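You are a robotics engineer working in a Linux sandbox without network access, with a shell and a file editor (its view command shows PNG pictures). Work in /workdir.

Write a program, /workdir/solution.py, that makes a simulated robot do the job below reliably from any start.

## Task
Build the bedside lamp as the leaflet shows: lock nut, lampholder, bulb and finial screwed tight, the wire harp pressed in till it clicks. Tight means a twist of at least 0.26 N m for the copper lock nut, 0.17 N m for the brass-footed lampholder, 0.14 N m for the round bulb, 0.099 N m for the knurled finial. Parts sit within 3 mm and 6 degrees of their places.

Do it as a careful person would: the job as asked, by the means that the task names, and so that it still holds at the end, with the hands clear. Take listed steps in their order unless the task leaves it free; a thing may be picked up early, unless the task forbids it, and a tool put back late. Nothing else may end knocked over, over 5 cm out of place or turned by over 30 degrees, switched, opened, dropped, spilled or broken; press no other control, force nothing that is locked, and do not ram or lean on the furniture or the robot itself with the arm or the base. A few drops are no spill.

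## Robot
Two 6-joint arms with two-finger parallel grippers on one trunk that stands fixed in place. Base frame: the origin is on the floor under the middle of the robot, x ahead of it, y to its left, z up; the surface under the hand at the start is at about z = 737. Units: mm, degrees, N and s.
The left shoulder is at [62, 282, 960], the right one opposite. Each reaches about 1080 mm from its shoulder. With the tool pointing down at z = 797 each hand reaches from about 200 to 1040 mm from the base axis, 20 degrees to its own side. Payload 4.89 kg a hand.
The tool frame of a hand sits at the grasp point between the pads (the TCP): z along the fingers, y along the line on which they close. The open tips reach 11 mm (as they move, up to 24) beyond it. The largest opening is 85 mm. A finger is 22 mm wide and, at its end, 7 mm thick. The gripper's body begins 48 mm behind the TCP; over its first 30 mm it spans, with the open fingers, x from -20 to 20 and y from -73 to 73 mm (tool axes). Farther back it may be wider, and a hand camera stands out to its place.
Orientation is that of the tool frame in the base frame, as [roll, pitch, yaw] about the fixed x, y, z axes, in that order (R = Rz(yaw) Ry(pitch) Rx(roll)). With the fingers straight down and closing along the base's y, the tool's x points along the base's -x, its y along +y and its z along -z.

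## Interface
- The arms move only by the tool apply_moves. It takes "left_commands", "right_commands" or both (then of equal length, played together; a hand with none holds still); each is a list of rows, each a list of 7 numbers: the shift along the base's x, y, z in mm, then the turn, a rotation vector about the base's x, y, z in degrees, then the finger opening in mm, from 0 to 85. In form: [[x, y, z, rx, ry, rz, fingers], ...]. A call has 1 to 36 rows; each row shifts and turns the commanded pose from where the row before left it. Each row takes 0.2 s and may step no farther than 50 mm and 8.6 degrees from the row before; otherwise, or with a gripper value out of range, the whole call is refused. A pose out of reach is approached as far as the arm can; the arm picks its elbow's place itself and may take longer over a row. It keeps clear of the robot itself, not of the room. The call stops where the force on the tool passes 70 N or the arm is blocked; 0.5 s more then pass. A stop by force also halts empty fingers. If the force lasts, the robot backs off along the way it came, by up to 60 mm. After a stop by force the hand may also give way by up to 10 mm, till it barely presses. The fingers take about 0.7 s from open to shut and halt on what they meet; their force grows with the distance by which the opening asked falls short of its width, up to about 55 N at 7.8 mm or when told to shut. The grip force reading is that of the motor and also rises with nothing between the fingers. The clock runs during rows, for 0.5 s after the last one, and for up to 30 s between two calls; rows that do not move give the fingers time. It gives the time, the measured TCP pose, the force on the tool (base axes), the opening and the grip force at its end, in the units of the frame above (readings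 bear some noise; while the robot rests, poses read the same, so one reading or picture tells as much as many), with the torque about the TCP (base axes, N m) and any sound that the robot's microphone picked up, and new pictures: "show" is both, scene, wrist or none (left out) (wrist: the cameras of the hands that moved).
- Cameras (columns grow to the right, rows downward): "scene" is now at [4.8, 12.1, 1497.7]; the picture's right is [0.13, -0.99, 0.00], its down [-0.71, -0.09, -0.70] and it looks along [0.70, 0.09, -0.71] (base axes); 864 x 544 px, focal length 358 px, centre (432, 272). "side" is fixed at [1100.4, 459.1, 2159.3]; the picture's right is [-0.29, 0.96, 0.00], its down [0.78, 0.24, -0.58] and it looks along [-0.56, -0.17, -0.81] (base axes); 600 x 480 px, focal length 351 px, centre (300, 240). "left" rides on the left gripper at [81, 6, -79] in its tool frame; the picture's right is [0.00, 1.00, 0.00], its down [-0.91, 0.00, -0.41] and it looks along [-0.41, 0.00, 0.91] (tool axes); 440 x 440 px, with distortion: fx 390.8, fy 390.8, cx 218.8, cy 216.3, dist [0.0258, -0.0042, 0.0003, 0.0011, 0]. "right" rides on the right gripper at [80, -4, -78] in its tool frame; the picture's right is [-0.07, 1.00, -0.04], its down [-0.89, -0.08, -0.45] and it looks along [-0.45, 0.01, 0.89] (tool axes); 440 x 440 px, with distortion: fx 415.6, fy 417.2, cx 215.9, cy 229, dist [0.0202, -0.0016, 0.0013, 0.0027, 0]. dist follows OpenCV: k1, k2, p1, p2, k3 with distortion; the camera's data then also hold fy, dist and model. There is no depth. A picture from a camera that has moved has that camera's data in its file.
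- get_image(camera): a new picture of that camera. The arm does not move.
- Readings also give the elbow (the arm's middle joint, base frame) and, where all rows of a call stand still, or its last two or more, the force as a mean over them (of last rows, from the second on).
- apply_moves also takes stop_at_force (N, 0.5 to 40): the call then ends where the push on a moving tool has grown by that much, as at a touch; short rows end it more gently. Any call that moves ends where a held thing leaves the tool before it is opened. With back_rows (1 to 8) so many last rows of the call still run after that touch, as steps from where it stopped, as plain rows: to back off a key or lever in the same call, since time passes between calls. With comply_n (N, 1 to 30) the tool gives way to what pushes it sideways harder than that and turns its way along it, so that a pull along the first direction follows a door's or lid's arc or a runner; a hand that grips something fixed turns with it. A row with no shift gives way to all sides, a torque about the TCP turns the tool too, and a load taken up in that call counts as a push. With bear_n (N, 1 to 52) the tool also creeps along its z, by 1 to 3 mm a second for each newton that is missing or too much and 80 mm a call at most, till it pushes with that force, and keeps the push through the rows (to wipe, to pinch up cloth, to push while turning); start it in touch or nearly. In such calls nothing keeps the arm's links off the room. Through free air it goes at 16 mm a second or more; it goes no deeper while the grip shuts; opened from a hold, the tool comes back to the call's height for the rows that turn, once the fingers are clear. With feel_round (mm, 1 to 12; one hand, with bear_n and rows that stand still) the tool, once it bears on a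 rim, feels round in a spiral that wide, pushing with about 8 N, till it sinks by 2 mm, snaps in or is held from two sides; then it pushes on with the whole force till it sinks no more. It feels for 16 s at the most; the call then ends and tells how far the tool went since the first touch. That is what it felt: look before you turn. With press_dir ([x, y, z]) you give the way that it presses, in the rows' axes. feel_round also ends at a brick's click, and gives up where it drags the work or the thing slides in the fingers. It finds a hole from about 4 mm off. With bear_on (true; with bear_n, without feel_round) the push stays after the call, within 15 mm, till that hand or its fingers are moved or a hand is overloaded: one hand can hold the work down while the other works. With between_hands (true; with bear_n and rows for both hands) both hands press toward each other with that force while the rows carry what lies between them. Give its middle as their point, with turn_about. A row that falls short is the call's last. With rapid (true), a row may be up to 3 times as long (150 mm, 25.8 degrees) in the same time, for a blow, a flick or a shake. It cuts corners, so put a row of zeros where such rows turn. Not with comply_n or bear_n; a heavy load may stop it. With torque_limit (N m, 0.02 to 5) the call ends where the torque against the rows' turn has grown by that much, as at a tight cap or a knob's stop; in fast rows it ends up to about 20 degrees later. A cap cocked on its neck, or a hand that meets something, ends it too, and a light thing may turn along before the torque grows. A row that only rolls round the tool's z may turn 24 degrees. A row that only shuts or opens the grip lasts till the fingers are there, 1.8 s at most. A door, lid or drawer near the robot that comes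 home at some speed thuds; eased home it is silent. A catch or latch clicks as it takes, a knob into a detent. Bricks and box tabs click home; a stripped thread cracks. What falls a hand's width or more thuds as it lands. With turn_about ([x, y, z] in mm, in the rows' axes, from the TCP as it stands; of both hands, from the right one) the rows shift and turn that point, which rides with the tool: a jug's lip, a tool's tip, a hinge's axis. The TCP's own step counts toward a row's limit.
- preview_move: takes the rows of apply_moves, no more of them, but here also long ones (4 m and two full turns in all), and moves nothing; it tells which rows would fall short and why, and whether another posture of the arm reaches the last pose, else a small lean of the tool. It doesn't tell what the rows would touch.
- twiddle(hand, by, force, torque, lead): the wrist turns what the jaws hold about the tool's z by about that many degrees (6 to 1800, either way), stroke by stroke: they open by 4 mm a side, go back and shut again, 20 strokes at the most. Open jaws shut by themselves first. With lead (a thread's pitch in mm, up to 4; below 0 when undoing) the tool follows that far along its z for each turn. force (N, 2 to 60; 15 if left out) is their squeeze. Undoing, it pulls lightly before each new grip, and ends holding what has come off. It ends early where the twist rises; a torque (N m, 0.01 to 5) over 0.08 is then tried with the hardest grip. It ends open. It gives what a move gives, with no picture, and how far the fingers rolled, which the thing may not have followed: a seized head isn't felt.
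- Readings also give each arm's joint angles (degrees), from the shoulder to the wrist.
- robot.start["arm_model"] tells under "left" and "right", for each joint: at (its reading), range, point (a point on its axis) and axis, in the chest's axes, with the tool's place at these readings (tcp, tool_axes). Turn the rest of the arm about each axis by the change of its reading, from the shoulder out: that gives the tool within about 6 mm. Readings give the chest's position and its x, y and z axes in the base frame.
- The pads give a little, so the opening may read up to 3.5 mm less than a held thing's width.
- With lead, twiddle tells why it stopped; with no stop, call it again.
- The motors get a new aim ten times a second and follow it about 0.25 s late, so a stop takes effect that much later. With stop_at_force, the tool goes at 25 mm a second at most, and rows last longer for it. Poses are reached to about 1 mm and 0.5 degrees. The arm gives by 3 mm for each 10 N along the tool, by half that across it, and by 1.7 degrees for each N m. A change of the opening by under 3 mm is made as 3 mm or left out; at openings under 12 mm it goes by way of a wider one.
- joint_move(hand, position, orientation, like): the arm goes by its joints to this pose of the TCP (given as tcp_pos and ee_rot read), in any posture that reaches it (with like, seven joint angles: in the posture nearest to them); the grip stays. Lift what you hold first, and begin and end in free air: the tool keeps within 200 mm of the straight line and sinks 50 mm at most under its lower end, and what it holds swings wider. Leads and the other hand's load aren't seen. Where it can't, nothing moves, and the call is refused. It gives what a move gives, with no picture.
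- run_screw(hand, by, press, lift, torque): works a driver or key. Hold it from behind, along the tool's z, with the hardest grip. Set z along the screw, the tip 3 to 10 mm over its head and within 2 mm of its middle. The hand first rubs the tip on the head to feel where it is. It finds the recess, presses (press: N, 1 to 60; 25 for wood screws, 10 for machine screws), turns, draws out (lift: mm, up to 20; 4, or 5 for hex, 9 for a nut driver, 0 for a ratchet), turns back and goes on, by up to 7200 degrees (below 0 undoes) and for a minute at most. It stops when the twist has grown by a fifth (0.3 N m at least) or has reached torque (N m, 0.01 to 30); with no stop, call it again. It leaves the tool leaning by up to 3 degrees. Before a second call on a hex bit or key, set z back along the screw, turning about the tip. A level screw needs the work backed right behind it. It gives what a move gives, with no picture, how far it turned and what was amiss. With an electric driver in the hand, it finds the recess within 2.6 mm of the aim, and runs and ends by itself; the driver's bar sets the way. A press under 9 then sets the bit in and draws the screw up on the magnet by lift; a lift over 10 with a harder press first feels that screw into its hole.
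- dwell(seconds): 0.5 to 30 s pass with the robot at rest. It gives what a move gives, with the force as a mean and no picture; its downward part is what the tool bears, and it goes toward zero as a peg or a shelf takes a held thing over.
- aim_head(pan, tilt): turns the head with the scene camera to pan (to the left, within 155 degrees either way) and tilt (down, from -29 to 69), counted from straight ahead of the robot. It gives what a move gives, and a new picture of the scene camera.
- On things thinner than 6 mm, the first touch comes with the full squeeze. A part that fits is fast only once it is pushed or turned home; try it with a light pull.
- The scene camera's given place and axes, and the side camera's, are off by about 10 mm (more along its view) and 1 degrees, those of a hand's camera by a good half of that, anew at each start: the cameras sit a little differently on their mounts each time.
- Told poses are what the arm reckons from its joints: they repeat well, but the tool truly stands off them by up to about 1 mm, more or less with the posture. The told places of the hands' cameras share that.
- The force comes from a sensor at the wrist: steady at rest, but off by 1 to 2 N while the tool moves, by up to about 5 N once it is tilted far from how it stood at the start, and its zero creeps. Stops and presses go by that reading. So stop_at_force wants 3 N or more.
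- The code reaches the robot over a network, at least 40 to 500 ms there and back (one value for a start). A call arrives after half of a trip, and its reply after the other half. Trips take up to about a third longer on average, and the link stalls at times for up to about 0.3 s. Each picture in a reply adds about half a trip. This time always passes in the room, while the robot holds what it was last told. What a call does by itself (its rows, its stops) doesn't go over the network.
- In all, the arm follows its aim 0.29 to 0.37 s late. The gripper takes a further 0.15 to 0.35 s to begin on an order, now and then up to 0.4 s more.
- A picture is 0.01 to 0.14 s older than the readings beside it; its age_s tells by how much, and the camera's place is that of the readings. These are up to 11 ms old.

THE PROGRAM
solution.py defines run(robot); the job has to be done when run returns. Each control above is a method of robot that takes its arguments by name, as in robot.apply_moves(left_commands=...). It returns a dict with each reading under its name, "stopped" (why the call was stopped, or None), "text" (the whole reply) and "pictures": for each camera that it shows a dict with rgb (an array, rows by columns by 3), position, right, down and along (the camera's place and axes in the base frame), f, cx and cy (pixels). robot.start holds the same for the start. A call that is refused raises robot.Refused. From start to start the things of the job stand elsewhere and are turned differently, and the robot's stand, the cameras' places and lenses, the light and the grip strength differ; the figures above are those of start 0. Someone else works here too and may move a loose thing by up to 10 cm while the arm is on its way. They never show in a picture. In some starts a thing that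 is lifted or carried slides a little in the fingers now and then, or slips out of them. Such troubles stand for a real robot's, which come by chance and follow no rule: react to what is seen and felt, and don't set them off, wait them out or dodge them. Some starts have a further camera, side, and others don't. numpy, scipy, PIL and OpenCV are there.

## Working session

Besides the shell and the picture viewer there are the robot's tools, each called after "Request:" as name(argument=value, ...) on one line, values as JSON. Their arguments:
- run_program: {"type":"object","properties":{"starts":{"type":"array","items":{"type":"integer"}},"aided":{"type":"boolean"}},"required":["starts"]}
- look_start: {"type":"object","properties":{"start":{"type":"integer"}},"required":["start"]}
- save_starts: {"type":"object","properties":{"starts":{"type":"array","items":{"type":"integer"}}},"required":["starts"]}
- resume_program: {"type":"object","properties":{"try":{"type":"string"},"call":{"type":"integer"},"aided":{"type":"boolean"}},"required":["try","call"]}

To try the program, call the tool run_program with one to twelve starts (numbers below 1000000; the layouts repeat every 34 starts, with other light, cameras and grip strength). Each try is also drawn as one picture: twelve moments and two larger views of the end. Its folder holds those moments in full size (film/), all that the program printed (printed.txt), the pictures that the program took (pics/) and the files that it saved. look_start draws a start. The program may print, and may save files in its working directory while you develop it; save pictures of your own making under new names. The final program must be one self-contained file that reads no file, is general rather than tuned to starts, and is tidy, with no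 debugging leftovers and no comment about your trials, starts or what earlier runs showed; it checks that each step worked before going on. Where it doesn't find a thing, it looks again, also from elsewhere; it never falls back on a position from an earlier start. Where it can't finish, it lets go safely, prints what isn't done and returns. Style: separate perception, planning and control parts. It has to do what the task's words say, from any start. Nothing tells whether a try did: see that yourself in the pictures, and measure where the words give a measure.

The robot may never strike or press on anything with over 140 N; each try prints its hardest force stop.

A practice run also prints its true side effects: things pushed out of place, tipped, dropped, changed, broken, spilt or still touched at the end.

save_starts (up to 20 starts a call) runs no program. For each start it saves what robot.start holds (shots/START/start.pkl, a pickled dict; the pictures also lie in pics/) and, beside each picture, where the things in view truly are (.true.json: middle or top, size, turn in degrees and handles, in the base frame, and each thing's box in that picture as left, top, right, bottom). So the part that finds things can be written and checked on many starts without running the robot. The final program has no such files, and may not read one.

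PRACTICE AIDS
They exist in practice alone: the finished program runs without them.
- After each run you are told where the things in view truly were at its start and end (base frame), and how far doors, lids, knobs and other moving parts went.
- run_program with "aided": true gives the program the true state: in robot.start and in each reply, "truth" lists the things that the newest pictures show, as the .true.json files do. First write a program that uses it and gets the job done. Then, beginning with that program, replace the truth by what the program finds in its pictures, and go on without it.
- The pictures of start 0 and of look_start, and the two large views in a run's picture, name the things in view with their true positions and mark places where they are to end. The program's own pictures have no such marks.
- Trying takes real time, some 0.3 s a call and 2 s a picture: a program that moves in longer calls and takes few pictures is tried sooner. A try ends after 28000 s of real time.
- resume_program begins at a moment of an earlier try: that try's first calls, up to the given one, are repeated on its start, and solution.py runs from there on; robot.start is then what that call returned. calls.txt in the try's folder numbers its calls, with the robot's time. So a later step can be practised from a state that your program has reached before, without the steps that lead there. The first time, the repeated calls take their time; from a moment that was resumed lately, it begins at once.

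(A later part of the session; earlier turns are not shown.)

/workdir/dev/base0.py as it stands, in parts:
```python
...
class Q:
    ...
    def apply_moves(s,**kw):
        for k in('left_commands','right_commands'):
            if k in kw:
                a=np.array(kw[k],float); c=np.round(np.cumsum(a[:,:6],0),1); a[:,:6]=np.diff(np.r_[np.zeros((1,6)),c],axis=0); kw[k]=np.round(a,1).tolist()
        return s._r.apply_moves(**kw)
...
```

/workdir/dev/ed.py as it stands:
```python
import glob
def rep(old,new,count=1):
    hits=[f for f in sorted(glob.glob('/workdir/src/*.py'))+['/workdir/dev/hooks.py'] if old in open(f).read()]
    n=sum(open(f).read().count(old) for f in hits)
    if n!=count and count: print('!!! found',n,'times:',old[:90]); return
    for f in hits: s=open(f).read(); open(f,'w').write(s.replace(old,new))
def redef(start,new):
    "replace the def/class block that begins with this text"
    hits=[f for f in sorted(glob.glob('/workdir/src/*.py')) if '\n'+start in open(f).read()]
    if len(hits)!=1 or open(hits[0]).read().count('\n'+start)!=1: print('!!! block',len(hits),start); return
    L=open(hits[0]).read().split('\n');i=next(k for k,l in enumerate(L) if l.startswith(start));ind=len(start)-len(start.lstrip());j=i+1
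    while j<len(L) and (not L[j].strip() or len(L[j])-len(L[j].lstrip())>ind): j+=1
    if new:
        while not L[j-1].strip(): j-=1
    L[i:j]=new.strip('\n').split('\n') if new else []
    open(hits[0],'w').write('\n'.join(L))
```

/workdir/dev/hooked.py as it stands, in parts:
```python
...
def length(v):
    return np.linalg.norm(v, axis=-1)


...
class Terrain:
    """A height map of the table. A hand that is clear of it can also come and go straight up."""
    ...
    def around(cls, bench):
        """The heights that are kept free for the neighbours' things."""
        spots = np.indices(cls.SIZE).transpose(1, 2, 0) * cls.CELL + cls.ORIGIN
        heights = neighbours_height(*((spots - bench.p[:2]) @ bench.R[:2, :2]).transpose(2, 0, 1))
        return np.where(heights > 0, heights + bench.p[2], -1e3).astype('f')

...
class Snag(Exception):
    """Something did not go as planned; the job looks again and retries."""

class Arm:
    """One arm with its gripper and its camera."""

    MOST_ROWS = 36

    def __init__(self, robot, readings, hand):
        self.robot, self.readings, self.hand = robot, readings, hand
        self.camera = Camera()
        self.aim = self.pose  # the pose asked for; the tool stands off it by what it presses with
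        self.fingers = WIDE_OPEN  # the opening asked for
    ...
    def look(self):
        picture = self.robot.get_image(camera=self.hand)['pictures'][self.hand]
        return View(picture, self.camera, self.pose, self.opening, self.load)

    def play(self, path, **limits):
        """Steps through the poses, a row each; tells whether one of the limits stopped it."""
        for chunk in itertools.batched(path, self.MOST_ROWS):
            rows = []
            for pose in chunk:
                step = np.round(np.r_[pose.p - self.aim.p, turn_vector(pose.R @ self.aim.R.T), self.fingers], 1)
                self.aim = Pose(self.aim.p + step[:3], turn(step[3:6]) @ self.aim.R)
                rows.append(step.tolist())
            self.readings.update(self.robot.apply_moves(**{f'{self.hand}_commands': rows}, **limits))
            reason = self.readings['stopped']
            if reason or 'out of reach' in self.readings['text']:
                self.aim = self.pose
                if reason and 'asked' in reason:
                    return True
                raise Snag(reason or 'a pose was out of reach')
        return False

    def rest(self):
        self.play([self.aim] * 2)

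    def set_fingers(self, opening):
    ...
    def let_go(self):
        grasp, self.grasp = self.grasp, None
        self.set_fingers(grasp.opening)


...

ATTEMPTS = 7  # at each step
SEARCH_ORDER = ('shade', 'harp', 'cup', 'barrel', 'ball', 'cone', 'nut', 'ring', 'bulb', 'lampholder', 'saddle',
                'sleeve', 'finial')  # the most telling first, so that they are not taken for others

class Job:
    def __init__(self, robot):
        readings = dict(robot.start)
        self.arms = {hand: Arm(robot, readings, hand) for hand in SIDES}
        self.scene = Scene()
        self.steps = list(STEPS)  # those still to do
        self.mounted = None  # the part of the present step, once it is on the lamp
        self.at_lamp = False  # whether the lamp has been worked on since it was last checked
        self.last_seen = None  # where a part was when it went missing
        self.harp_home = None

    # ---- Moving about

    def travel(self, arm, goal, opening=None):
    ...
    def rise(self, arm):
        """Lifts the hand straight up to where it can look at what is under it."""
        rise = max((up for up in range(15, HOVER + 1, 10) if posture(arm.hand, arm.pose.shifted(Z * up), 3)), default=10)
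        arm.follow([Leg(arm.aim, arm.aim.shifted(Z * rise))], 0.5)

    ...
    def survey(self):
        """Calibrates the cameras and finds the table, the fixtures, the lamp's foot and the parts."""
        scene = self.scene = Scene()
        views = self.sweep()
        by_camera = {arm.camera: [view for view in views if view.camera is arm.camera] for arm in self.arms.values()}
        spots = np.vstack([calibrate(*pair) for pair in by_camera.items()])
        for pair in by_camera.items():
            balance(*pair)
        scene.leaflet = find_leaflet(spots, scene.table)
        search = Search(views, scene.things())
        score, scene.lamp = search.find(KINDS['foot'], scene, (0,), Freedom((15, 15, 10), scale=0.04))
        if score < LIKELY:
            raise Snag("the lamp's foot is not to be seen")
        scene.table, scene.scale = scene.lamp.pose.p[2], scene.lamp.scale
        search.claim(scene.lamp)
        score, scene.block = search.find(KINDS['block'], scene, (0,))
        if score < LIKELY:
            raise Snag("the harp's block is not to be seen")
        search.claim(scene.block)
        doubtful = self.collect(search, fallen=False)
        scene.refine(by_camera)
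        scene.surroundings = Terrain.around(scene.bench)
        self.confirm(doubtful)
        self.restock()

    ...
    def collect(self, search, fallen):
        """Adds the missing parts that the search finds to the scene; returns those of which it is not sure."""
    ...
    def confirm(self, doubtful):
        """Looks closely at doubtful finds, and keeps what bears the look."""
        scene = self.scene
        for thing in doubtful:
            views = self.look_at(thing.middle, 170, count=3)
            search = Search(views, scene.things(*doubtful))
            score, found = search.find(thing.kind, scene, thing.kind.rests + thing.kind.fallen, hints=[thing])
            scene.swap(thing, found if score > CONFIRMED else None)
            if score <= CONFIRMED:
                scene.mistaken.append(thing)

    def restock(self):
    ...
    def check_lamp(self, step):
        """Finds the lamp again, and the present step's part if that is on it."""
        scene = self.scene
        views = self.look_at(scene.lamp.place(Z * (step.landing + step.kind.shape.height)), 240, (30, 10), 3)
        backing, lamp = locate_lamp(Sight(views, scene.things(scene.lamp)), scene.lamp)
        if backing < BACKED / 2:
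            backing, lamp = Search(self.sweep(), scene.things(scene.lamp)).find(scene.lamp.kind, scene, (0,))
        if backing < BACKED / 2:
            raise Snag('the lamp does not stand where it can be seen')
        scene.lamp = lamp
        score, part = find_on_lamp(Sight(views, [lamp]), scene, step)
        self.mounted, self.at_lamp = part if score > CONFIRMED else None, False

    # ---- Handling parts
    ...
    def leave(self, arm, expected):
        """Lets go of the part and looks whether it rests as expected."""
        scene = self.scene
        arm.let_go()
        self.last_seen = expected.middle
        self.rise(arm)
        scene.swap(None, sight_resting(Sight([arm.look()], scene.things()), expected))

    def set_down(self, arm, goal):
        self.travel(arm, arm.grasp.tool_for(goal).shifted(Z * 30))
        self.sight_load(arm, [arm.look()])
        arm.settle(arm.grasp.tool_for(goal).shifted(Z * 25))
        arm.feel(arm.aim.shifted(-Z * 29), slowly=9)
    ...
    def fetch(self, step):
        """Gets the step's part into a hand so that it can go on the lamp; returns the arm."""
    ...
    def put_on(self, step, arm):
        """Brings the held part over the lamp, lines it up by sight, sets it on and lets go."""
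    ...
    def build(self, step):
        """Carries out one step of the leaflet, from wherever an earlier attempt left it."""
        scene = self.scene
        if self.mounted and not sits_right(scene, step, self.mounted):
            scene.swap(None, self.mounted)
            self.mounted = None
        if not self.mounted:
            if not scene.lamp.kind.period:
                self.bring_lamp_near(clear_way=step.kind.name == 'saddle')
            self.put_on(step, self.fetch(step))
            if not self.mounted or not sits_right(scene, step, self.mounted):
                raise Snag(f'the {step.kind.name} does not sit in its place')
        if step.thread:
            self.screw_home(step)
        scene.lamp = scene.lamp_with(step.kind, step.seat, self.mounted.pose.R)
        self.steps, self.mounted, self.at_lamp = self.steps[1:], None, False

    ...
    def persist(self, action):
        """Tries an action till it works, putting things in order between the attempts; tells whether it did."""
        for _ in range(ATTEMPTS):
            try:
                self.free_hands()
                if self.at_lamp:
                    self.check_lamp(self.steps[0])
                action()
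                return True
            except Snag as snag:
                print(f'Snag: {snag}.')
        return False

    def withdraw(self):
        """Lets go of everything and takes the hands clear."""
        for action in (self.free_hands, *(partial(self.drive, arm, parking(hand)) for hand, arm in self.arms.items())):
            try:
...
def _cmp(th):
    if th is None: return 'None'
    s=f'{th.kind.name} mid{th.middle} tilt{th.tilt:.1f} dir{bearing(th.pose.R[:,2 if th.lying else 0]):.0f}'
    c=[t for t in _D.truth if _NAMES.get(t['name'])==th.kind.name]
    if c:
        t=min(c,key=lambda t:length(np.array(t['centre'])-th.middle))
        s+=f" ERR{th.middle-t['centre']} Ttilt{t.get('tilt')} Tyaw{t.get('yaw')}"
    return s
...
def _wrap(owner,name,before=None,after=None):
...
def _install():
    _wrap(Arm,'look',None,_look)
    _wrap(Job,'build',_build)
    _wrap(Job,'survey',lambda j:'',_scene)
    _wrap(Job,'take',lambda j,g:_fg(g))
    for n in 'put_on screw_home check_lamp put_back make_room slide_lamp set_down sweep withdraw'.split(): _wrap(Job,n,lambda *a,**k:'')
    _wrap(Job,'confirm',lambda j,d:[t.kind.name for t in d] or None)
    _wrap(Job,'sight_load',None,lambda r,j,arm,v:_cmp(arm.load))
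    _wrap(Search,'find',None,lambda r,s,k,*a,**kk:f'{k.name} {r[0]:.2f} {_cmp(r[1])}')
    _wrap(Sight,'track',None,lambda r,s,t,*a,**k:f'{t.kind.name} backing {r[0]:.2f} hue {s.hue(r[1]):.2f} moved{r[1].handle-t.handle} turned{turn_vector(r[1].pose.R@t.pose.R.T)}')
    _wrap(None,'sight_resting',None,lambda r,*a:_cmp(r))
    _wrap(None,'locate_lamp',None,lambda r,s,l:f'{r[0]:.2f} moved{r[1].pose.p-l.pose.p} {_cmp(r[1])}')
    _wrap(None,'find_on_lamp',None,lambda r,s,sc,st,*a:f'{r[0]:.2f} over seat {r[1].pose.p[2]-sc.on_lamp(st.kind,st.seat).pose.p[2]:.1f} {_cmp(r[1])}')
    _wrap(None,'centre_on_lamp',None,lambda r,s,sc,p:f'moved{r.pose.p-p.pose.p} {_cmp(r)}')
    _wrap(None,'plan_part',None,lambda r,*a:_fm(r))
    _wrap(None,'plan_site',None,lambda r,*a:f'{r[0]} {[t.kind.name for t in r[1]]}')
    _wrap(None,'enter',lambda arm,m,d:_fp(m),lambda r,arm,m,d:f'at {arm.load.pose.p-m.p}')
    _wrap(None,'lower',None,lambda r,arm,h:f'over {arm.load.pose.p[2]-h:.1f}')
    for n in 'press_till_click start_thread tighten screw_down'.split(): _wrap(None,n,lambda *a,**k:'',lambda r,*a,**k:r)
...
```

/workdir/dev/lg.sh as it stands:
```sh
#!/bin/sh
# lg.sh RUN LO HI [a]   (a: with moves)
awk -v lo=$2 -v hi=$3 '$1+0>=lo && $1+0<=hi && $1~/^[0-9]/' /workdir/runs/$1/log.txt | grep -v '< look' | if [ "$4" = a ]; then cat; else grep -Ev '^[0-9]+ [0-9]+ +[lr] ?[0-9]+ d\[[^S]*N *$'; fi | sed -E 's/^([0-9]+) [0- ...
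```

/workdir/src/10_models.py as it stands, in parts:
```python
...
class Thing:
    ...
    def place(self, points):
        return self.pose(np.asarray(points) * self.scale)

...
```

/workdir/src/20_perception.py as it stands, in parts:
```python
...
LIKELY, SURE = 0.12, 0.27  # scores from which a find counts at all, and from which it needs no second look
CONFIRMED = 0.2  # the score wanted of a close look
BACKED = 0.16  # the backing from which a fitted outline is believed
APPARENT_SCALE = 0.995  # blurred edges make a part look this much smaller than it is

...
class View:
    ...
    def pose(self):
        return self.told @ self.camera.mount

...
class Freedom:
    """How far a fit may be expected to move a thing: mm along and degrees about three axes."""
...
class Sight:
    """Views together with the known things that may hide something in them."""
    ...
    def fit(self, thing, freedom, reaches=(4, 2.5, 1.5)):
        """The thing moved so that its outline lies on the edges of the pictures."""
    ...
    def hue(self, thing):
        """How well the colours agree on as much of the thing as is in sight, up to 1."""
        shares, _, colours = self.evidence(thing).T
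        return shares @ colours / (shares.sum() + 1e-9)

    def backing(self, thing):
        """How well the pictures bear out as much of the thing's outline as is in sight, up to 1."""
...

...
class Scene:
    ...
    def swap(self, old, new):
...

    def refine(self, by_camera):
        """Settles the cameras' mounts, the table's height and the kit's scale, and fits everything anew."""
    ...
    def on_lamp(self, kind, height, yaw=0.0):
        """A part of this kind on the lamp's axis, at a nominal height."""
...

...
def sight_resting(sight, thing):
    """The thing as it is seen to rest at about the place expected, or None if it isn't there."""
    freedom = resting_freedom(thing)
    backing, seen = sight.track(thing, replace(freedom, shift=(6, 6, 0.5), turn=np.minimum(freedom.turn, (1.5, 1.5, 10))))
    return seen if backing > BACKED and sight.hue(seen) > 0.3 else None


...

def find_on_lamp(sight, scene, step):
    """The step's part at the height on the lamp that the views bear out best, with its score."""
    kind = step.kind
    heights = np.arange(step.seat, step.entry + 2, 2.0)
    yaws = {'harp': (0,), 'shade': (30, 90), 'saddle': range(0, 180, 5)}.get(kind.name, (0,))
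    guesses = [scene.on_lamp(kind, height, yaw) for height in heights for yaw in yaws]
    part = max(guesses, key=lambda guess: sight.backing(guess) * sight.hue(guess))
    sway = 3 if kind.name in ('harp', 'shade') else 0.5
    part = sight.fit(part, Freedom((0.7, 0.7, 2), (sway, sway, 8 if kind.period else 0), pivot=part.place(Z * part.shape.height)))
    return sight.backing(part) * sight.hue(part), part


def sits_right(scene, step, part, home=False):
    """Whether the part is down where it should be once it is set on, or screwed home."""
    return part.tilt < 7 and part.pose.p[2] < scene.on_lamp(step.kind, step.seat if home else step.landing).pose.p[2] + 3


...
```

```bash
cd /workdir && cat > /tmp/e.py <<'EOF'
from ed import *
rep('''        doubtful = self.collect(search, fallen=False)
        scene.refine(by_camera)
        scene.surroundings = Terrain.around(scene.bench)
        self.confirm(doubtful)
''','''        doubtful = [scene.loose.index(thing) for thing in self.collect(search, fallen=False)]
        scene.refine(by_camera)
        scene.surroundings = Terrain.around(scene.bench)
        self.confirm([scene.loose[i] for i in doubtful])
''')
rep('''CONFIRMED = 0.2  # the score wanted of a close look
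BACKED = 0.16  # the backing from which a fitted outline is believed
''','''CONFIRMED = 0.16  # the score wanted of a close look
BACKED, WELL_BACKED = 0.18, 0.3  # the backing wanted of a thing that is known to be near, and of one that may be missing
''')
rep('''    return seen if backing > BACKED and sight.hue(seen) > 0.3 else None''','''    return seen if backing > BACKED else None''')
redef('def find_on_lamp(','''
def find_on_lamp(sight, scene, step):
    """The step's part at the height on the lamp that the views bear out best, or None if it isn't there."""
    kind = step.kind
    heights = np.arange(step.seat, step.entry + 2, 2.0)
    yaws = {'harp': (0,), 'shade': (30, 90), 'saddle': range(0, 180, 5)}.get(kind.name, (0,))
    guesses = [scene.on_lamp(kind, height, yaw) for height in heights for yaw in yaws]
    part = max(guesses, key=lambda guess: sight.backing(guess) * (0.3 + sight.hue(guess)))
    sway = 3 if kind.name in ('harp', 'shade') else 0.5
    turns = (sway, sway, 8 if kind.period else 0)
    part = sight.fit(part, Freedom((0.7, 0.7, 2), turns, pivot=part.place(Z * part.shape.height)))
    return part if sight.backing(part) > WELL_BACKED else None
''')
rep('''    return part.tilt < 7 and part.pose.p[2] < scene.on_lamp(step.kind, step.seat if home else step.landing).pose.p[2] + 3''',
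'''    place = scene.on_lamp(step.kind, step.seat if home else step.landing)
    return part is not None and part.tilt < 7 and part.pose.p[2] < place.pose.p[2] + 3''')
rep('''        score, part = find_on_lamp(Sight(views, [lamp]), scene, step)
        self.mounted, self.at_lamp = part if score > CONFIRMED else None, False
''','''        self.mounted, self.at_lamp = find_on_lamp(Sight(views, [lamp]), scene, step), False

    def inspect(self, step, arm, home=False):
        """Lifts the hand off the part on the lamp and makes sure that this sits where it should."""
        scene = self.scene
        self.rise(arm)
        self.mounted = find_on_lamp(Sight([arm.look()], [scene.lamp]), scene, step)
        if not sits_right(scene, step, self.mounted, home):
            self.check_lamp(step)
        if not sits_right(scene, step, self.mounted, home):
            raise Snag(f'the {step.kind.name} does not sit in its place')
''')
rep('''        arm.let_go()
        self.rise(arm)
        score, self.mounted = find_on_lamp(Sight([arm.look()], [scene.lamp]), scene, step)
        if score < CONFIRMED or not sits_right(scene, step, self.mounted):
            self.check_lamp(step)
''','''        arm.let_go()
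        self.inspect(step, arm)
''')
rep('''        self.rise(arm)
        score, self.mounted = find_on_lamp(Sight([arm.look()], [scene.lamp]), scene, step)
        if score < CONFIRMED or not sits_right(scene, step, self.mounted, home=True):
            self.check_lamp(step)
        if not self.mounted or not sits_right(scene, step, self.mounted, home=True):
            raise Snag(f'the {step.kind.name} is tight but not down on its seat')
''','''        self.inspect(step, arm, home=True)
''')
rep('''            self.put_on(step, self.fetch(step))
            if not self.mounted or not sits_right(scene, step, self.mounted):
                raise Snag(f'the {step.kind.name} does not sit in its place')
''','''            self.put_on(step, self.fetch(step))
''')
rep('''            scene.swap(thing, found if score > CONFIRMED else None)
            if score <= CONFIRMED:
                scene.mistaken.append(thing)
''','''            borne_out = score > CONFIRMED and length(found.middle - thing.middle) < 25
            scene.swap(thing, found if borne_out or score > SURE + 0.1 else None)
            if not borne_out:
                scene.mistaken.append(thing)
''')
rep('''    _wrap(None,'find_on_lamp',None,lambda r,s,sc,st,*a:f'{r[0]:.2f} over seat {r[1].pose.p[2]-sc.on_lamp(st.kind,st.seat).pose.p[2]:.1f} {_cmp(r[1])}')''',
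'''    _wrap(None,'find_on_lamp',None,lambda r,s,sc,st,*a:r and f'{s.backing(r):.2f} over seat {r.pose.p[2]-sc.on_lamp(st.kind,st.seat).pose.p[2]:.1f} {_cmp(r)}')''')
rep('''class Arm:
    """One arm''','''class Bump(Snag):
    """An arm ran into something unforeseen."""


class Arm:
    """One arm''')
rep('''            self.readings.update(self.robot.apply_moves(**{f'{self.hand}_commands': rows}, **limits))
            reason = self.readings['stopped']
            if reason or 'out of reach' in self.readings['text']:
                self.aim = self.pose
                if reason and 'asked' in reason:
                    return True
                raise Snag(reason or 'a pose was out of reach')
        return False
''','''            try:
                self.readings.update(self.robot.apply_moves(**{f'{self.hand}_commands': rows}, **limits))
                reason = self.readings['stopped'] or ('out of reach' in self.readings['text'] and 'out of reach')
            except self.robot.Refused as refusal:
                reason = f'a move was refused ({refusal})'
            if reason:
                self.aim = self.pose
                if 'asked' in reason and limits:
                    return True
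                raise (Bump if 'its limit' in reason or 'blocked' in reason else Snag)(reason)
        return False
''')
rep('''            except Snag as snag:
                print(f'Snag: {snag}.')
        return False
''','''            except Snag as snag:
                print(f'Snag: {snag}.')
                self.bumps += isinstance(snag, Bump)
                if self.bumps > BUMPS:
                    break
        return False
''')
rep('''ATTEMPTS = 7  # at each step
''','''ATTEMPTS = 7  # at each step
BUMPS = 1  # how often an arm may run into something before the job is given up
''')
rep('''        self.harp_home = None

''','''        self.harp_home = None
        self.bumps = 0

''')
EOF
dev/py /tmp/e.py; grep -h "STOP" runs/020_start*/log.txt | sed -E 's/.*STOP://' | sed -E 's/[0-9]+/N/g' | sort | uniq -c; python3 dev/build.py dev state=runs/020_start43/state0241_nut.pk | grep -v "unused local"; sed -n 239,243p runs/020_start43/calls.txt; dev/lg.sh 020_start43 236 244 a
```

```text
      9 row N (left force on the tool changed by as 
     12 row N (left force on the tool changed by as m
      1 row N (left force on the tool passed its lim
      4 row N (left force on the tool passed its limi
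      5 row N (right force on the tool changed by as
      5 row N (right force on the tool changed by as 
resume at call 241
239 590.0 s get_image
240 593.6 s apply_moves
241 593.9 s get_image
242 602.7 s apply_moves
243 607.9 s apply_moves
236 r 6 d[-35.9 -24 66.4 -0.9 5.4 19] g85.0 -> [675.7 -172.2 1022.9] F[1 0.3 -0.5] Tz0.06 w85.2 0.0N 
238 r 8 d[-3.8 48.4 0 0 0 -35] g85.0 -> [671.5 -123.7 1022.6] F[1.5 -0.1 0.2] Tz0.06 w85.2 0.2N 
240 r12 d[34.6 -85.9 0 0 0 70] g85.0 -> [705.9 -210.1 1022.8] F[0.7 0.8 -0.6] Tz0.05 w85.2 0.1N 
241 < track foot backing 0.70 hue 0.68 moved[0.7 0 -0.6] turned[0 0 0]
241 < locate_lamp 0.70 moved[0.7 0 -0.6] foot mid[750.9 -142.3 823] tilt0.0 dir-0 ERR[-0.1 -1.3 -1] Ttilt0 Tyaw-115.0
241 < find_on_lamp 0.27 over seat 0.1 saddle mid[751.1 -141.7 892.5] tilt0.0 dir13 ERR[0.1 -1.7 -0.5] Ttilt0 Tyaw13.0 (5.0s)
241 > build =========== nut
241 < plan_part right nut tool [715.6 -43.8 762] ax[0 0 -57.3] yaw165.0 lean0 cost30 held[0 0 25.9] goal None
241 > take right nut tool [715.6 -43.8 762] ax[0 0 -57.3] yaw165.0 lean0 cost30 held[0 0 25.9]
242 r 1 d[0 0 0 0 0 0] g32.2 -> [705.9 -210 1022.7] F[0.7 0.3 -0.8] Tz0.06 w32.8 0.2N 
243 r20 d[9.4 166.1 -215.6 -10 26.3 -71.9] g32.2 -> [715.4 -43.2 806.9] F[0.8 0.7 0.4] Tz0.03 w32.8 0.1N 
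244 < track nut backing 0.73 hue 0.25 moved[-0.7 0 0.1] turned[0 0 0]
244 < sight_resting None
244 !!SNAG in take the nut is not where it was
244 > build =========== nut
```

```bash
cd /workdir && grep -c "" solution.py && grep -n "_CALL=" solution.py | cut -c1-60 && grep -n "class Bump\|def inspect\|WELL_BACKED" src/*.py | cut -c1-120
```

```text
2580
2579:_CALL=241
src/20_perception.py:9:BACKED, WELL_BACKED = 0.18, 0.3  # the backing wanted of a thing that is known to be near, and of
src/20_perception.py:707:    return part if sight.backing(part) > WELL_BACKED else None
src/40_control.py:16:class Bump(Snag):
src/50_job.py:159:    def inspect(self, step, arm, home=False):
```

Request:
resume_program(try="020_start43", call=241, aided=true)

```text
start 43: the program ran to its end; ended at 1654 s after 561 calls; force stops 0; side effects: cl nut was dropped, not set down; picture: runs/021_start43/film.png
truly, at the start (base frame, mm): round lamp foot middle [896.0, 48.0, 824.0], turned -115.0 degrees; brass foot cup middle [732.0, 261.0, 742.0], turned -166.0 degrees; maple barrel middle [753.0, -124.0, 749.0], turned 116.0 degrees; brass ring middle [721.0, 128.0, 740.0], turned 46.0 degrees; glazed ball middle [873.0, 313.0, 757.0], turned -144.0 degrees; brass ring middle [624.0, -236.0, 740.0], turned 45.0 degrees; walnut cone middle [632.0, -125.0, 748.0], turned -58.0 degrees; black neck sleeve middle [745.0, -268.0, 743.0], turned 17.0 degrees; harp saddle middle [955.0, -163.0, 744.0], turned 98.0 degrees; linen shade middle [890.0, 205.0, 781.0], turned -166.0 degrees; copper lock nut middle [715.0, -43.0, 741.0], turned -146.0 degrees; brass-footed lampholder middle [669.0, 18.0, 751.0], turned -70.0 degrees; round bulb middle [754.0, -305.0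, 752.0], turned -9.0 degrees; wire harp middle [891.0, -140.0, 802.0], turned -92.0 degrees; knurled finial middle [650.0, -50.0, 744.0], turned 156.0 degrees; lantern pane middle [654.0, 480.0, 796.0], turned -92.0 degrees
truly, at the end (base frame, mm): 
The nut is tight at 0.37 N m.
Snag: the thread does not take the lampholder.
Snag: the lamp does not stand where it can be seen.
Snag: the lamp does not stand where it can be seen.
Snag: the lamp does not stand where it can be seen.
Snag: the lamp does not stand where it can be seen.
Snag: the lamp does not stand where it can be seen.
Snag: the lamp does not stand where it can be seen.
Not done: lampholder, bulb, harp, shade, finial.
calls 802 clock 1654 cpu 73
```

```bash
cd /workdir && dev/lg.sh 021_start43 241 275 a
```

```text
241 > survey 
241 > sweep 
242 r10 d[-41.2 244.9 24.4 -23.8 30.1 -36.9] g85.0 -> [664.9 34.6 1047.1] F[0.9 0.5 -0.2] Tz-0.01 w85.2 0.0N 
244 r 7 d[25 -145 0 -0.1 1 -30] g85.0 -> [689.6 -110 1047.1] F[1 1 0] Tz0.02 w85.2 0.0N 
246 r 7 d[0 -150 0 0 0 20] g85.0 -> [689.8 -260.1 1046.9] F[0.8 0.4 -0.1] Tz-0.02 w85.2 0.1N 
248 r 7 d[135 0 0 2.1 -9.8 5] g85.0 -> [825.3 -260.4 1046.6] F[0.4 0.5 -0.2] Tz0.02 w85.2 0.1N 
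250 r 7 d[-15 150 0 0 0 -25] g85.0 -> [809.3 -109.1 1046.8] F[0.8 0 0.4] Tz0.02 w85.2 0.1N 
251 r 2 d[0.7 -0.9 0.2 -0.3 0.2 0.2] g85.0 -> [810.2 -110.5 1046.8] F[0.4 0.5 0.3] Tz0.02 w85.2 0.0N 
253 r 7 d[-55 130 0 0.2 -3 25] g85.0 -> [755.4 18.9 1047.1] F[0.9 0.5 -0.3] Tz0.02 w85.2 0.0N 
254 r 2 d[-0.4 1.1 -0.1 0.1 0.1 -0.3] g85.0 -> [755.6 20.1 1047.6] F[1.3 0.2 -0.1] Tz0.02 w85.2 0.2N 
256 r 9 d[35 -225 0 10.9 -18.8 30] g85.0 -> [790.3 -205.1 1047.4] F[0.5 1.3 -0.4] Tz0.01 w85.2 0.1N 
258 r10 d[-90 250 0 1.8 -4.5 -45] g85.0 -> [700.1 45.8 1046.9] F[0.8 -0.8 -0.2] Tz0.13 w85.2 0.0N 
260 r 8 d[25 70 0 3.3 11.4 -32] g85.0 -> [725.3 115.4 1047.4] F[1 -0.1 0] Tz0.03 w85.2 0.0N 
262 r18 d[-245 -575 43 4.9 17.1 32] g85.0 -> [480.1 -459.6 1089.8] F[0.8 0.9 0.1] Tz0.01 w85.2 0.0N 
263 l 1 d[0 0 0 0 0 0] g85.0 -> [479.6 459.9 1090.1] F[0.1 0.2 1.2] Tz-0.02 w84.8 0.1N 
264 l13 d[215 -325 -43 1.6 8.8 -20] g85.0 -> [694.2 134.4 1047] F[0.1 0 0.4] Tz-0.01 w84.8 0.0N 
266 l 7 d[-5 145 0 0.1 1 30] g85.0 -> [689.7 280.3 1047.3] F[0.3 0 1] Tz-0.01 w84.8 0.1N 
268 l 7 d[0 150 0 0 0 -20] g85.0 -> [689.7 430.3 1047.2] F[0.2 -0.2 0.8] Tz-0.03 w84.8 0.0N 
270 l 7 d[135 0 0 -2.2 -9.8 -5] g85.0 -> [824.9 429.3 1047.5] F[0 -0.1 1.2] Tz0.00 w84.8 0.1N 
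272 l 7 d[-15 -150 0 0 0 25] g85.0 -> [809.4 279.8 1047.2] F[0.1 0 1] Tz0.01 w84.8 0.1N 
274 l 7 d[-25 -130 0 -0.2 -2.9 -25] g85.0 -> [784.4 149.4 1047.1] F[0 -0.3 1] Tz0.00 w84.8 0.1N 
```

View /workdir/runs/021_start43/film.png

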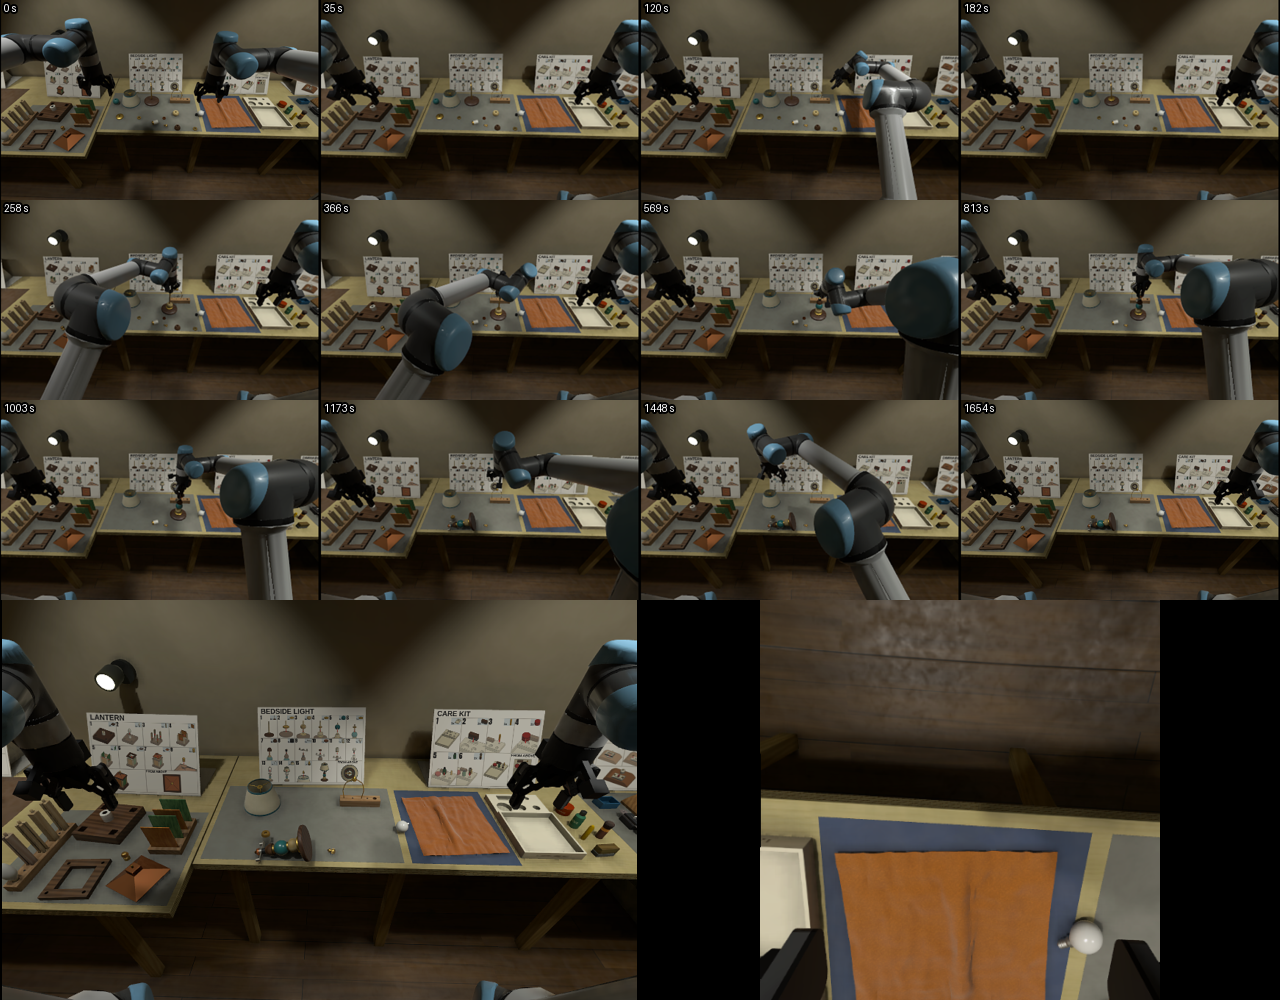

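```bash
cd /workdir && dev/lg.sh 021_start43 276 560 | grep -v "< find\|< track" | cut -c1-170 | head -70
```

```text
281 > confirm ['bulb']
288 < survey table 737.7 scale 0.923
288 > build =========== nut
288 < plan_part right nut tool [715.8 -43.9 763] ax[0 0 -57.3] yaw-165.0 lean0 cost29 held[0 0 25.9] goal None
288 > take right nut tool [715.8 -43.9 763] ax[0 0 -57.3] yaw-165.0 lean0 cost29 held[0 0 25.9]
291 < sight_resting nut mid[715.3 -44.2 741.7] tilt0.0 dir0 ERR[0.3 -1.2 0.7] Ttilt0 Tyaw-146.0
295 > put_on 
299 < sight_load nut mid[740.8 -103.2 941.5] tilt0.2 dir-0 ERR[-0.2 -1.2 0.5] Ttilt0 Tyaw-146.0
299 < locate_lamp 0.51 moved[0 0.4 -0.9] foot mid[751.3 -142.3 824.1] tilt0.0 dir0 ERR[0.3 -1.3 0.1] Ttilt0 Tyaw-115.0
300 > enter [751.3 -142.3 911.5] ax[0 0 57.3] yaw0.0
302 < enter at [0.1 0.3 -4.7]
304 r 9 d[0 0 -8.3 0 0 0] g0.0 stop4 -> [751.1 -140.7 927.5] F[-0.8 0.1 0.7] Tz0.01 w22.0 66.8N STOP:row 7 (right touch
304 < lower over -0.0
307 > screw_home 
316 < locate_lamp 0.49 moved[-0.6 0.4 0.2] foot mid[750.7 -141.9 824.3] tilt0.0 dir-0 ERR[-0.3 -0.9 0.3] Ttilt0 Tyaw-115.0
316 < centre_on_lamp moved[-0.6 0.1 0.3] nut mid[750.8 -141.9 904.9] tilt0.0 dir0 ERR[-0.2 -0.9 -0.1] Ttilt0 Tyaw-146.0
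319 > screw_down 
354 r 6 d[0 0 -0.1 0 0 -47.1] g17.2 torq0.08 -> [751.2 -141.3 918.8] F[0.4 1.7 -0.2] Tz-0.07 w21.2 35.6N STOP:row 4 (right torque grew by the amount asked;
354 > tighten 
478 < tighten 0.37
478 < screw_down 0.37
481 > build =========== lampholder
481 < plan_part left lampholder tool [674 3.7 766.2] ax[-6.9 18.4 -53.8] yaw-69.5 lean70 cost17 held[-26 0 25.4] goal [661.7 160.5 737.5] ax[0 0 57.3] yaw-50.0
481 > take left lampholder tool [674 3.7 766.2] ax[-6.9 18.4 -53.8] yaw-69.5 lean70 cost17 held[-26 0 25.4]
485 < sight_resting lampholder mid[670 17.3 751.1] tilt90.3 dir-70 ERR[1 -0.7 0.1] Ttilt90 Tyaw-70.0
489 > set_down 
491 < sight_load lampholder mid[661.7 159.9 786.1] tilt0.3 dir-50 ERR[0.7 -0.1 0.1] Ttilt0 Tyaw40.0
493 l15 d[0 0 -29 0 0 0] g0.0 stop4 -> [671.9 171.1 770.5] F[-0.8 -0.3 2.3] Tz0.06 w28.4 67.1N STOP:row 15 (left touch
496 < sight_resting lampholder mid[661.5 160.9 756.9] tilt0.0 dir-50 ERR[1.5 -0.1 0.9] Ttilt0 Tyaw40.0
496 < plan_part right lampholder tool [661.5 160.9 773.1] ax[0 0 -57.3] yaw-140.4 lean0 cost0 held[0 -0 35.6] goal None
496 > take right lampholder tool [661.5 160.9 773.1] ax[0 0 -57.3] yaw-140.4 lean0 cost0 held[0 -0 35.6]
500 < sight_resting lampholder mid[660.1 159.8 756.7] tilt0.0 dir-50 ERR[0.1 -1.2 0.7] Ttilt0 Tyaw40.0
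504 > put_on 
508 < sight_load lampholder mid[729.8 -177.3 955.5] tilt1.2 dir60 ERR[1.8 0.7 0.5] Ttilt0 Tyaw150.0
508 < locate_lamp 0.58 moved[1.7 0.7 -0.2] foot mid[752.4 -141.1 824.1] tilt0.0 dir-0 ERR[1.4 -0.1 0.1] Ttilt0 Tyaw-120.0
509 > start_thread 
511 r14 d[0 0 -12 0 0 0] g0.0 stop4 -> [751.6 -142.5 945] F[0.6 0.7 -2.4] Tz0.02 w28.4 66.9N STOP:row 9 (right touch
521 !!SNAG in start_thread the thread does not take the lampholder
521 > put_back 
521 > set_down 
524 < sight_load lampholder mid[661.4 160.3 786.7] tilt0.3 dir-50 ERR[-4.6 -4.7 -15.3] Ttilt40 Tyaw40.0
526 r15 d[0 0 -29 0 0 0] g0.0 stop4 -> [660.6 161.2 789.4] F[0.7 0.9 -0.9] Tz0.00 w28.4 66.8N STOP:row 5 (right touch
529 < sight_resting None
529 > check_lamp 
536 < locate_lamp -0.04 moved[0.6 0.4 0] foot mid[753 -140.8 824.1] tilt0.0 dir-0
536 > sweep 
```

```bash
cd /workdir && dev/lg.sh 021_start43 504 524 a | cut -c1-170; dev/lg.sh 021_start43 305 366 a | cut -c1-150
```

```text
504 r 7 d[0 0 45 0 0 0] g0.0 -> [659.5 159.3 818] F[0.8 0.4 -1.1] Tz-0.01 w28.4 66.8N 
504 > put_on 
505 r28 d[111.6 -265.3 154.4 0 0 110.4] g0.0 -> [771.6 -105.8 972.5] F[0.7 1.1 -0.7] Tz0.01 w28.4 67.2N 
507 r 6 d[-42 -72.7 0 0 0 0] g0.0 -> [729.2 -178.5 972.3] F[1.1 1 -0.5] Tz0.02 w28.4 66.6N 
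508 < track lampholder backing 0.69 hue 0.16 moved[-1.3 -1.3 1.6] turned[0.2 0.9 -0]
508 < sight_load lampholder mid[729.8 -177.3 955.5] tilt1.2 dir60 ERR[1.8 0.7 0.5] Ttilt0 Tyaw150.0
508 < track foot backing 0.58 hue 0.51 moved[1.7 0.7 -0.2] turned[0 0 0]
508 < locate_lamp 0.58 moved[1.7 0.7 -0.2] foot mid[752.4 -141.1 824.1] tilt0.0 dir-0 ERR[1.4 -0.1 0.1] Ttilt0 Tyaw-120.0
509 r 5 d[22.4 35.8 -1.5 0.2 0.9 0] g0.0 -> [751.8 -142.6 971.1] F[0.8 0.5 -0.5] Tz0.00 w28.4 67.2N 
509 > start_thread 
510 r 5 d[0 0 -19.1 0 0 0] g0.0 -> [752 -142.8 951.8] F[1.2 0.4 -0.1] Tz0.04 w28.4 66.6N 
511 r14 d[0 0 -12 0 0 0] g0.0 stop4 -> [751.6 -142.5 945] F[0.6 0.7 -2.4] Tz0.02 w28.4 66.9N STOP:row 9 (right touch
512 r 3 d[0 0 -1.5 0 0 0] g0.0 -> [751.5 -142.4 945] F[0.4 0.4 2.6] Tz0.01 w28.4 66.9N 
513 r36 d[1.6 0.8 -0.8 0 0 -281] g0.0 -> [753.8 -140.4 945] F[3.2 5.1 4.3] Tz0.03 w28.4 66.6N 
514 r 3 d[-0.3 -0.4 0 0 0 -23.4] g0.0 -> [754.8 -141.6 945.1] F[4.4 3.2 4] Tz0.03 w28.4 66.1N 
515 r 3 d[0 0 1.5 0 0 0] g0.0 -> [754.5 -142.1 945.3] F[3.6 3 0.5] Tz-0.02 w28.4 66.6N 
516 r 3 d[0 0 2 0 0 0] g0.0 -> [754 -141.8 945.1] F[3.9 2.4 -1.8] Tz0.02 w28.4 66.5N 
517 r36 d[-1.8 -0.2 0.8 0 0 281] g0.0 -> [752.2 -142.2 945.3] F[1.7 3.3 -5.9] Tz-0.02 w28.4 67.0N 
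518 r 3 d[0.5 -0.2 0 0 0 23.4] g0.0 -> [751.6 -142.7 945.1] F[0.1 -0.6 -6.4] Tz-0.01 w28.4 66.5N 
519 r 2 d[2.1 0.1 4.7 0 0.1 -0.8] g0.0 -> [754.4 -143 948.5] F[1.1 1 -11.8] Tz-0.01 w28.4 66.6N 
520 r 2 d[-0.7 0.6 3.2 0.4 0.1 0.4] g0.0 -> [753.7 -141.9 952] F[1.1 0.6 -12] Tz0.01 w28.4 66.2N 
521 r14 d[0 0 -12 0 0 0] g0.0 stop4 -> [753.7 -141.5 945.2] F[1.1 2.5 -4.3] Tz0.02 w28.4 66.8N 
521 !!SNAG in start_thread the thread does not take the lampholder
521 > put_back 
521 > set_down 
522 r34 d[-93.2 303.7 -136.1 0 0 -110.4] g0.0 -> [660.4 162.3 807.1] F[1.1 1.1 -0.5] Tz0.03 w28.4 66.9N 
523 r 2 d[0.1 -1 -3.5 0 0.3 -0.4] g0.0 -> [660.2 161 803.5] F[1.2 0.4 -0.3] Tz0.04 w28.4 66.9N 
524 < track lampholder backing 0.07 hue 0.25 moved[-0.4 1.6 -0.6] turned[0.5 -3.8 0.9]
524 < sight_load lampholder mid[661.4 160.3 786.7] tilt0.3 dir-50 ERR[-4.6 -4.7 -15.3] Ttilt40 Tyaw40.0
305 r 1 d[0 0 0 0 0 0] g32.2 -> [751.2 -140.6 927.7] F[0.9 0.9 0.6] Tz0.03 w32.8 0.1N 
306 r 7 d[0 0 45 0 0 0] g32.2 -> [751.3 -140.4 972.4] F[0.7 1.1 -0.3] Tz-0.01 w32.8 0.1N 
307 < find_on_lamp 0.67 over seat 5.5 nut mid[751.3 -142 904.6] tilt0.1 dir-0 ERR[0.3 -1 -0.4] Ttilt0 Tyaw-146.0
307 > screw_home 
308 r 1 d[0 0 0 0 0 0] g52.2 -> [751.3 -140.4 972.3] F[0.8 1.3 -0.4] Tz0.00 w52.8 0.1N 
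309 r18 d[0.2 -1.3 -12.1 -0.1 -0.3 -113.2] g52.2 -> [751.1 -141.6 960.1] F[0.5 0.8 0] Tz0.03 w52.8 0.2N 
311 r 6 d[0 0 0 0 0 120] g52.2 -> [751.1 -141.6 960.2] F[0.7 1 0.1] Tz0.02 w52.8 0.0N 
312 r 2 d[0 0 0 0 0 0] g52.2 -> [751.1 -141.6 960.1] F[0.7 0.9 0] Tz0.03 w52.8 0.0N 
314 r 6 d[0 0 0 0 0 120] g52.2 -> [751.1 -141.6 960.2] F[0.6 0.8 -0.1] Tz0.02 w52.8 0.1N 
315 r 2 d[0 0 0 0 0 0] g52.2 -> [751.1 -141.7 960.2] F[0.6 0.9 -0.2] Tz0.02 w52.8 0.0N 
316 < track foot backing 0.49 hue 0.50 moved[-0.6 0.4 0.2] turned[0 0 0]
316 < locate_lamp 0.49 moved[-0.6 0.4 0.2] foot mid[750.7 -141.9 824.3] tilt0.0 dir-0 ERR[-0.3 -0.9 0.3] Ttilt0 Tyaw-115.0
316 < centre_on_lamp moved[-0.6 0.1 0.3] nut mid[750.8 -141.9 904.9] tilt0.0 dir0 ERR[-0.2 -0.9 -0.1] Ttilt0 Tyaw-146.0
317 r 2 d[-0.5 0.1 0.3 0 0 0] g52.2 -> [751.1 -141.7 960.2] F[0.8 0.9 0] Tz0.02 w52.8 0.1N 
318 r12 d[0 0 -35 -0.1 0.2 0] g52.2 stop4 -> [751.6 -141.5 926] F[1 1 0.4] Tz0.02 w52.8 0.0N 
319 r 2 d[0 0 0 0.1 -0.2 0] g52.2 -> [751.6 -141.5 926.1] F[0.7 0.5 0.1] Tz0.02 w52.8 0.0N 
319 > screw_down 
320 r 1 d[0 0 0 0 0 0] g28.2 -> [751.6 -141.5 926.1] F[0.8 0.8 0.1] Tz0.02 w28.8 0.1N 
321 r 2 d[0 0 0 0 0 35.1] g28.2 -> [751.6 -141.6 926.1] F[0.7 1.1 0.1] Tz0.02 w28.8 0.2N 
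322 r 1 d[0 0 0 0 0 0] g17.2 -> [751.6 -141 926.2] F[1.1 3.8 0.1] Tz0.02 w21.2 31.9N 
323 r15 d[0 0 -0.9 0 0 -330] g17.2 torq0.08 -> [751.4 -140.7 925.4] F[0.6 3.8 1.2] Tz0.03 w21.2 31.9N 
324 r 1 d[0 0 0 0 0 0] g28.2 -> [751.3 -141.5 925.4] F[0.9 1.3 0.4] Tz0.02 w28.4 0.1N 
325 r15 d[0 0 0 0 0 329.7] g28.2 -> [750.9 -141.5 925] F[0.7 1 -0.3] Tz0.01 w28.4 0.0N 
326 r 1 d[0 0 0 0 0 0] g17.2 -> [751.1 -141 925.3] F[0.6 4.1 0] Tz0.00 w21.2 31.5N 
327 r15 d[0 0 -0.9 0 0 -330] g17.2 torq0.08 -> [750.9 -141.1 924.3] F[1.3 4.5 -0.3] Tz0.04 w21.2 30.6N 
328 r 1 d[0 0 0 0 0 0] g28.2 -> [751 -142 924.1] F[0.7 1.4 -0.1] Tz0.02 w28.4 0.1N 
329 r15 d[0 0 0 0 0 329.9] g28.2 -> [751.2 -142 924.4] F[0.5 1 -0.3] Tz0.01 w28.4 0.0N 
330 r 1 d[0 0 0 0 0 0] g17.2 -> [751.1 -141.4 924.4] F[1.3 3.6 -0.1] Tz-0.01 w21.6 31.7N 
331 r15 d[0 0 -0.9 0 0 -330] g17.2 torq0.08 -> [751 -141 923.6] F[1.6 3.9 0.2] Tz0.04 w21.2 29.8N 
332 r 1 d[0 0 0 0 0 0] g28.2 -> [750.9 -142.1 923.6] F[0.5 1.1 0] Tz0.00 w28.4 0.1N 
333 r15 d[0 0 0 0 0 330.4] g28.2 -> [751.2 -142 923.3] F[0.2 1.1 -0.5] Tz0.01 w28.4 0.1N 
334 r 1 d[0 0 0 0 0 0] g17.2 -> [751.2 -141.3 923.3] F[0.6 3.4 -0.2] Tz-0.02 w21.6 38.3N 
335 r15 d[0 0 -0.9 0 0 -330] g17.2 torq0.08 -> [750.8 -141.3 922.4] F[0.5 1.5 -0.4] Tz0.03 w21.2 35.7N 
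336 r 1 d[0 0 0 0 0 0] g28.2 -> [750.8 -141.7 922.3] F[0.7 0.9 -0.3] Tz0.01 w28.4 0.2N 
337 r15 d[0 0 0 0 0 330] g28.2 -> [751.1 -141.6 922.2] F[1 0.9 -0.2] Tz0.01 w28.4 0.0N 
338 r 1 d[0 0 0 0 0 0] g17.2 -> [751.1 -141.3 922.3] F[1.2 3.6 -0.2] Tz-0.01 w21.6 38.2N 
339 r15 d[0 0 -0.9 0 0 -330] g17.2 torq0.08 -> [750.8 -141.4 921.8] F[0.1 1.2 -0.1] Tz0.04 w21.2 35.5N 
340 r 1 d[0 0 0 0 0 0] g28.2 -> [750.9 -141.4 921.8] F[0.8 0.8 0] Tz0.00 w28.4 0.1N 
341 r15 d[0 0 0 0 0 329.8] g28.2 -> [751.3 -141.8 921.7] F[0.5 1 -0.2] Tz0.01 w28.4 0.0N 
342 r 1 d[0 0 0 0 0 0] g17.2 -> [751.3 -141.5 921.5] F[0.7 3.6 0] Tz-0.01 w21.6 32.4N 
343 r 4 d[0 0 -0.2 0 0 -86.3] g17.2 torq0.08 -> [751.2 -141.4 921.3] F[0.6 1.1 -0.2] Tz0.03 w21.6 32.1N 
344 r31 d[0 0 -0.7 0 0 -243.7] g17.2 torq0.08 -> [751 -141.4 920.7] F[1 4.1 -0.5] Tz0.03 w21.2 29.8N 
345 r 1 d[0 0 0 0 0 0] g28.2 -> [751 -141.6 920.6] F[0.7 0.9 -0.8] Tz0.00 w28.4 0.1N 
346 r15 d[0 0 0 0 0 330.2] g28.2 -> [751.3 -141.6 920.5] F[0.4 1.2 -0.6] Tz0.02 w28.4 0.0N 
347 r 1 d[0 0 0 0 0 0] g17.2 -> [751.3 -141.2 920.4] F[0.7 1.3 -0.6] Tz0.00 w21.6 32.1N 
348 r36 d[0 0 -0.8 0 0 -282.9] g17.2 torq0.08 -> [751 -141 919.4] F[-0.3 1.4 0] Tz0.02 w21.2 29.7N 
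349 r 6 d[0 0 -0.1 0 0 -47.1] g17.2 torq0.08 -> [751 -141.1 919.2] F[-0.1 1.2 -0.4] Tz0.04 w21.2 29.3N 
350 r 1 d[0 0 0 0 0 0] g28.2 -> [751.1 -141.1 919.3] F[0.4 1.2 -0.4] Tz0.01 w28.4 0.0N 
351 r15 d[0 0 0 0 0 330] g28.2 -> [751.4 -141.9 919.6] F[0.2 0.7 -0.5] Tz0.01 w28.4 0.1N 
352 r 1 d[0 0 0 0 0 0] g17.2 -> [751.3 -141.4 919.7] F[0.2 1.1 -0.5] Tz0.01 w21.6 37.5N 
353 r36 d[0 0 -0.8 0 0 -282.9] g17.2 torq0.08 -> [751.1 -141.3 918.8] F[1 0.9 -0.7] Tz0.05 w21.2 35.6N 
354 r 6 d[0 0 -0.1 0 0 -47.1] g17.2 torq0.08 -> [751.2 -141.3 918.8] F[0.4 1.7 -0.2] Tz-0.07 w21.2 35.6N STOP:row 4 (right torque grew by the amount a
354 > tighten 
355 r 1 d[0 0 0 0 0 0] g28.2 -> [751.2 -141.3 918.8] F[0.4 1.1 0] Tz0.00 w28.4 0.1N 
356 r 4 d[0 0 0 0 0 87.6] g28.2 -> [751 -141.4 918.6] F[0.8 0.1 -0.4] Tz0.03 w28.4 0.1N 
357 r 2 d[0 0 0 0 0 0] g28.2 -> [751 -141.4 918.6] F[0.6 0.3 -0.5] Tz0.02 w28.4 0.1N 
358 r 1 d[0 0 0 0 0 0] g0.0 -> [751.1 -141.3 918.7] F[0.9 0.8 -0.3] Tz0.02 w22.0 66.8N 
359 r 4 d[0 0 -6.1 0 0 0] g0.0 -> [751.1 -141.3 918.7] F[-1.2 0.1 10.9] Tz0.00 w22.0 66.4N 
360 r 2 d[0 0 0 0 0 -4] g0.0 -> [751.1 -141.2 918.7] F[-1.5 -0.1 10.9] Tz0.12 w22.0 66.8N 
361 r 1 d[0 0 0 0 0 -3.8] g0.0 -> [751.1 -141.2 918.7] F[-1.6 -0.3 11.3] Tz0.12 w22.0 66.9N 
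362 r 1 d[0 0 0 0 0 -3.8] g0.0 -> [751.1 -141.2 918.7] F[-1.2 0.4 10.7] Tz0.13 w22.0 67.2N 
363 r 1 d[0 0 0 0 0 -3.4] g0.0 -> [751.1 -141.2 918.6] F[-1.6 0.2 11.7] Tz0.14 w22.0 66.4N 
364 r 1 d[0 0 0 0 0 -3] g0.0 -> [751.1 -141.2 918.6] F[-2.2 -0.4 11.8] Tz0.13 w22.0 66.5N 
365 r 1 d[0 0 0 0 0 -3.4] g0.0 -> [751.1 -141.2 918.6] F[-1.4 0.2 10.8] Tz0.15 w22.0 67.2N 
366 r 1 d[0 0 0 0 0 -2.6] g0.0 -> [751.2 -141.1 918.6] F[-1.8 0 11.6] Tz0.18 w22.0 67.0N 
```

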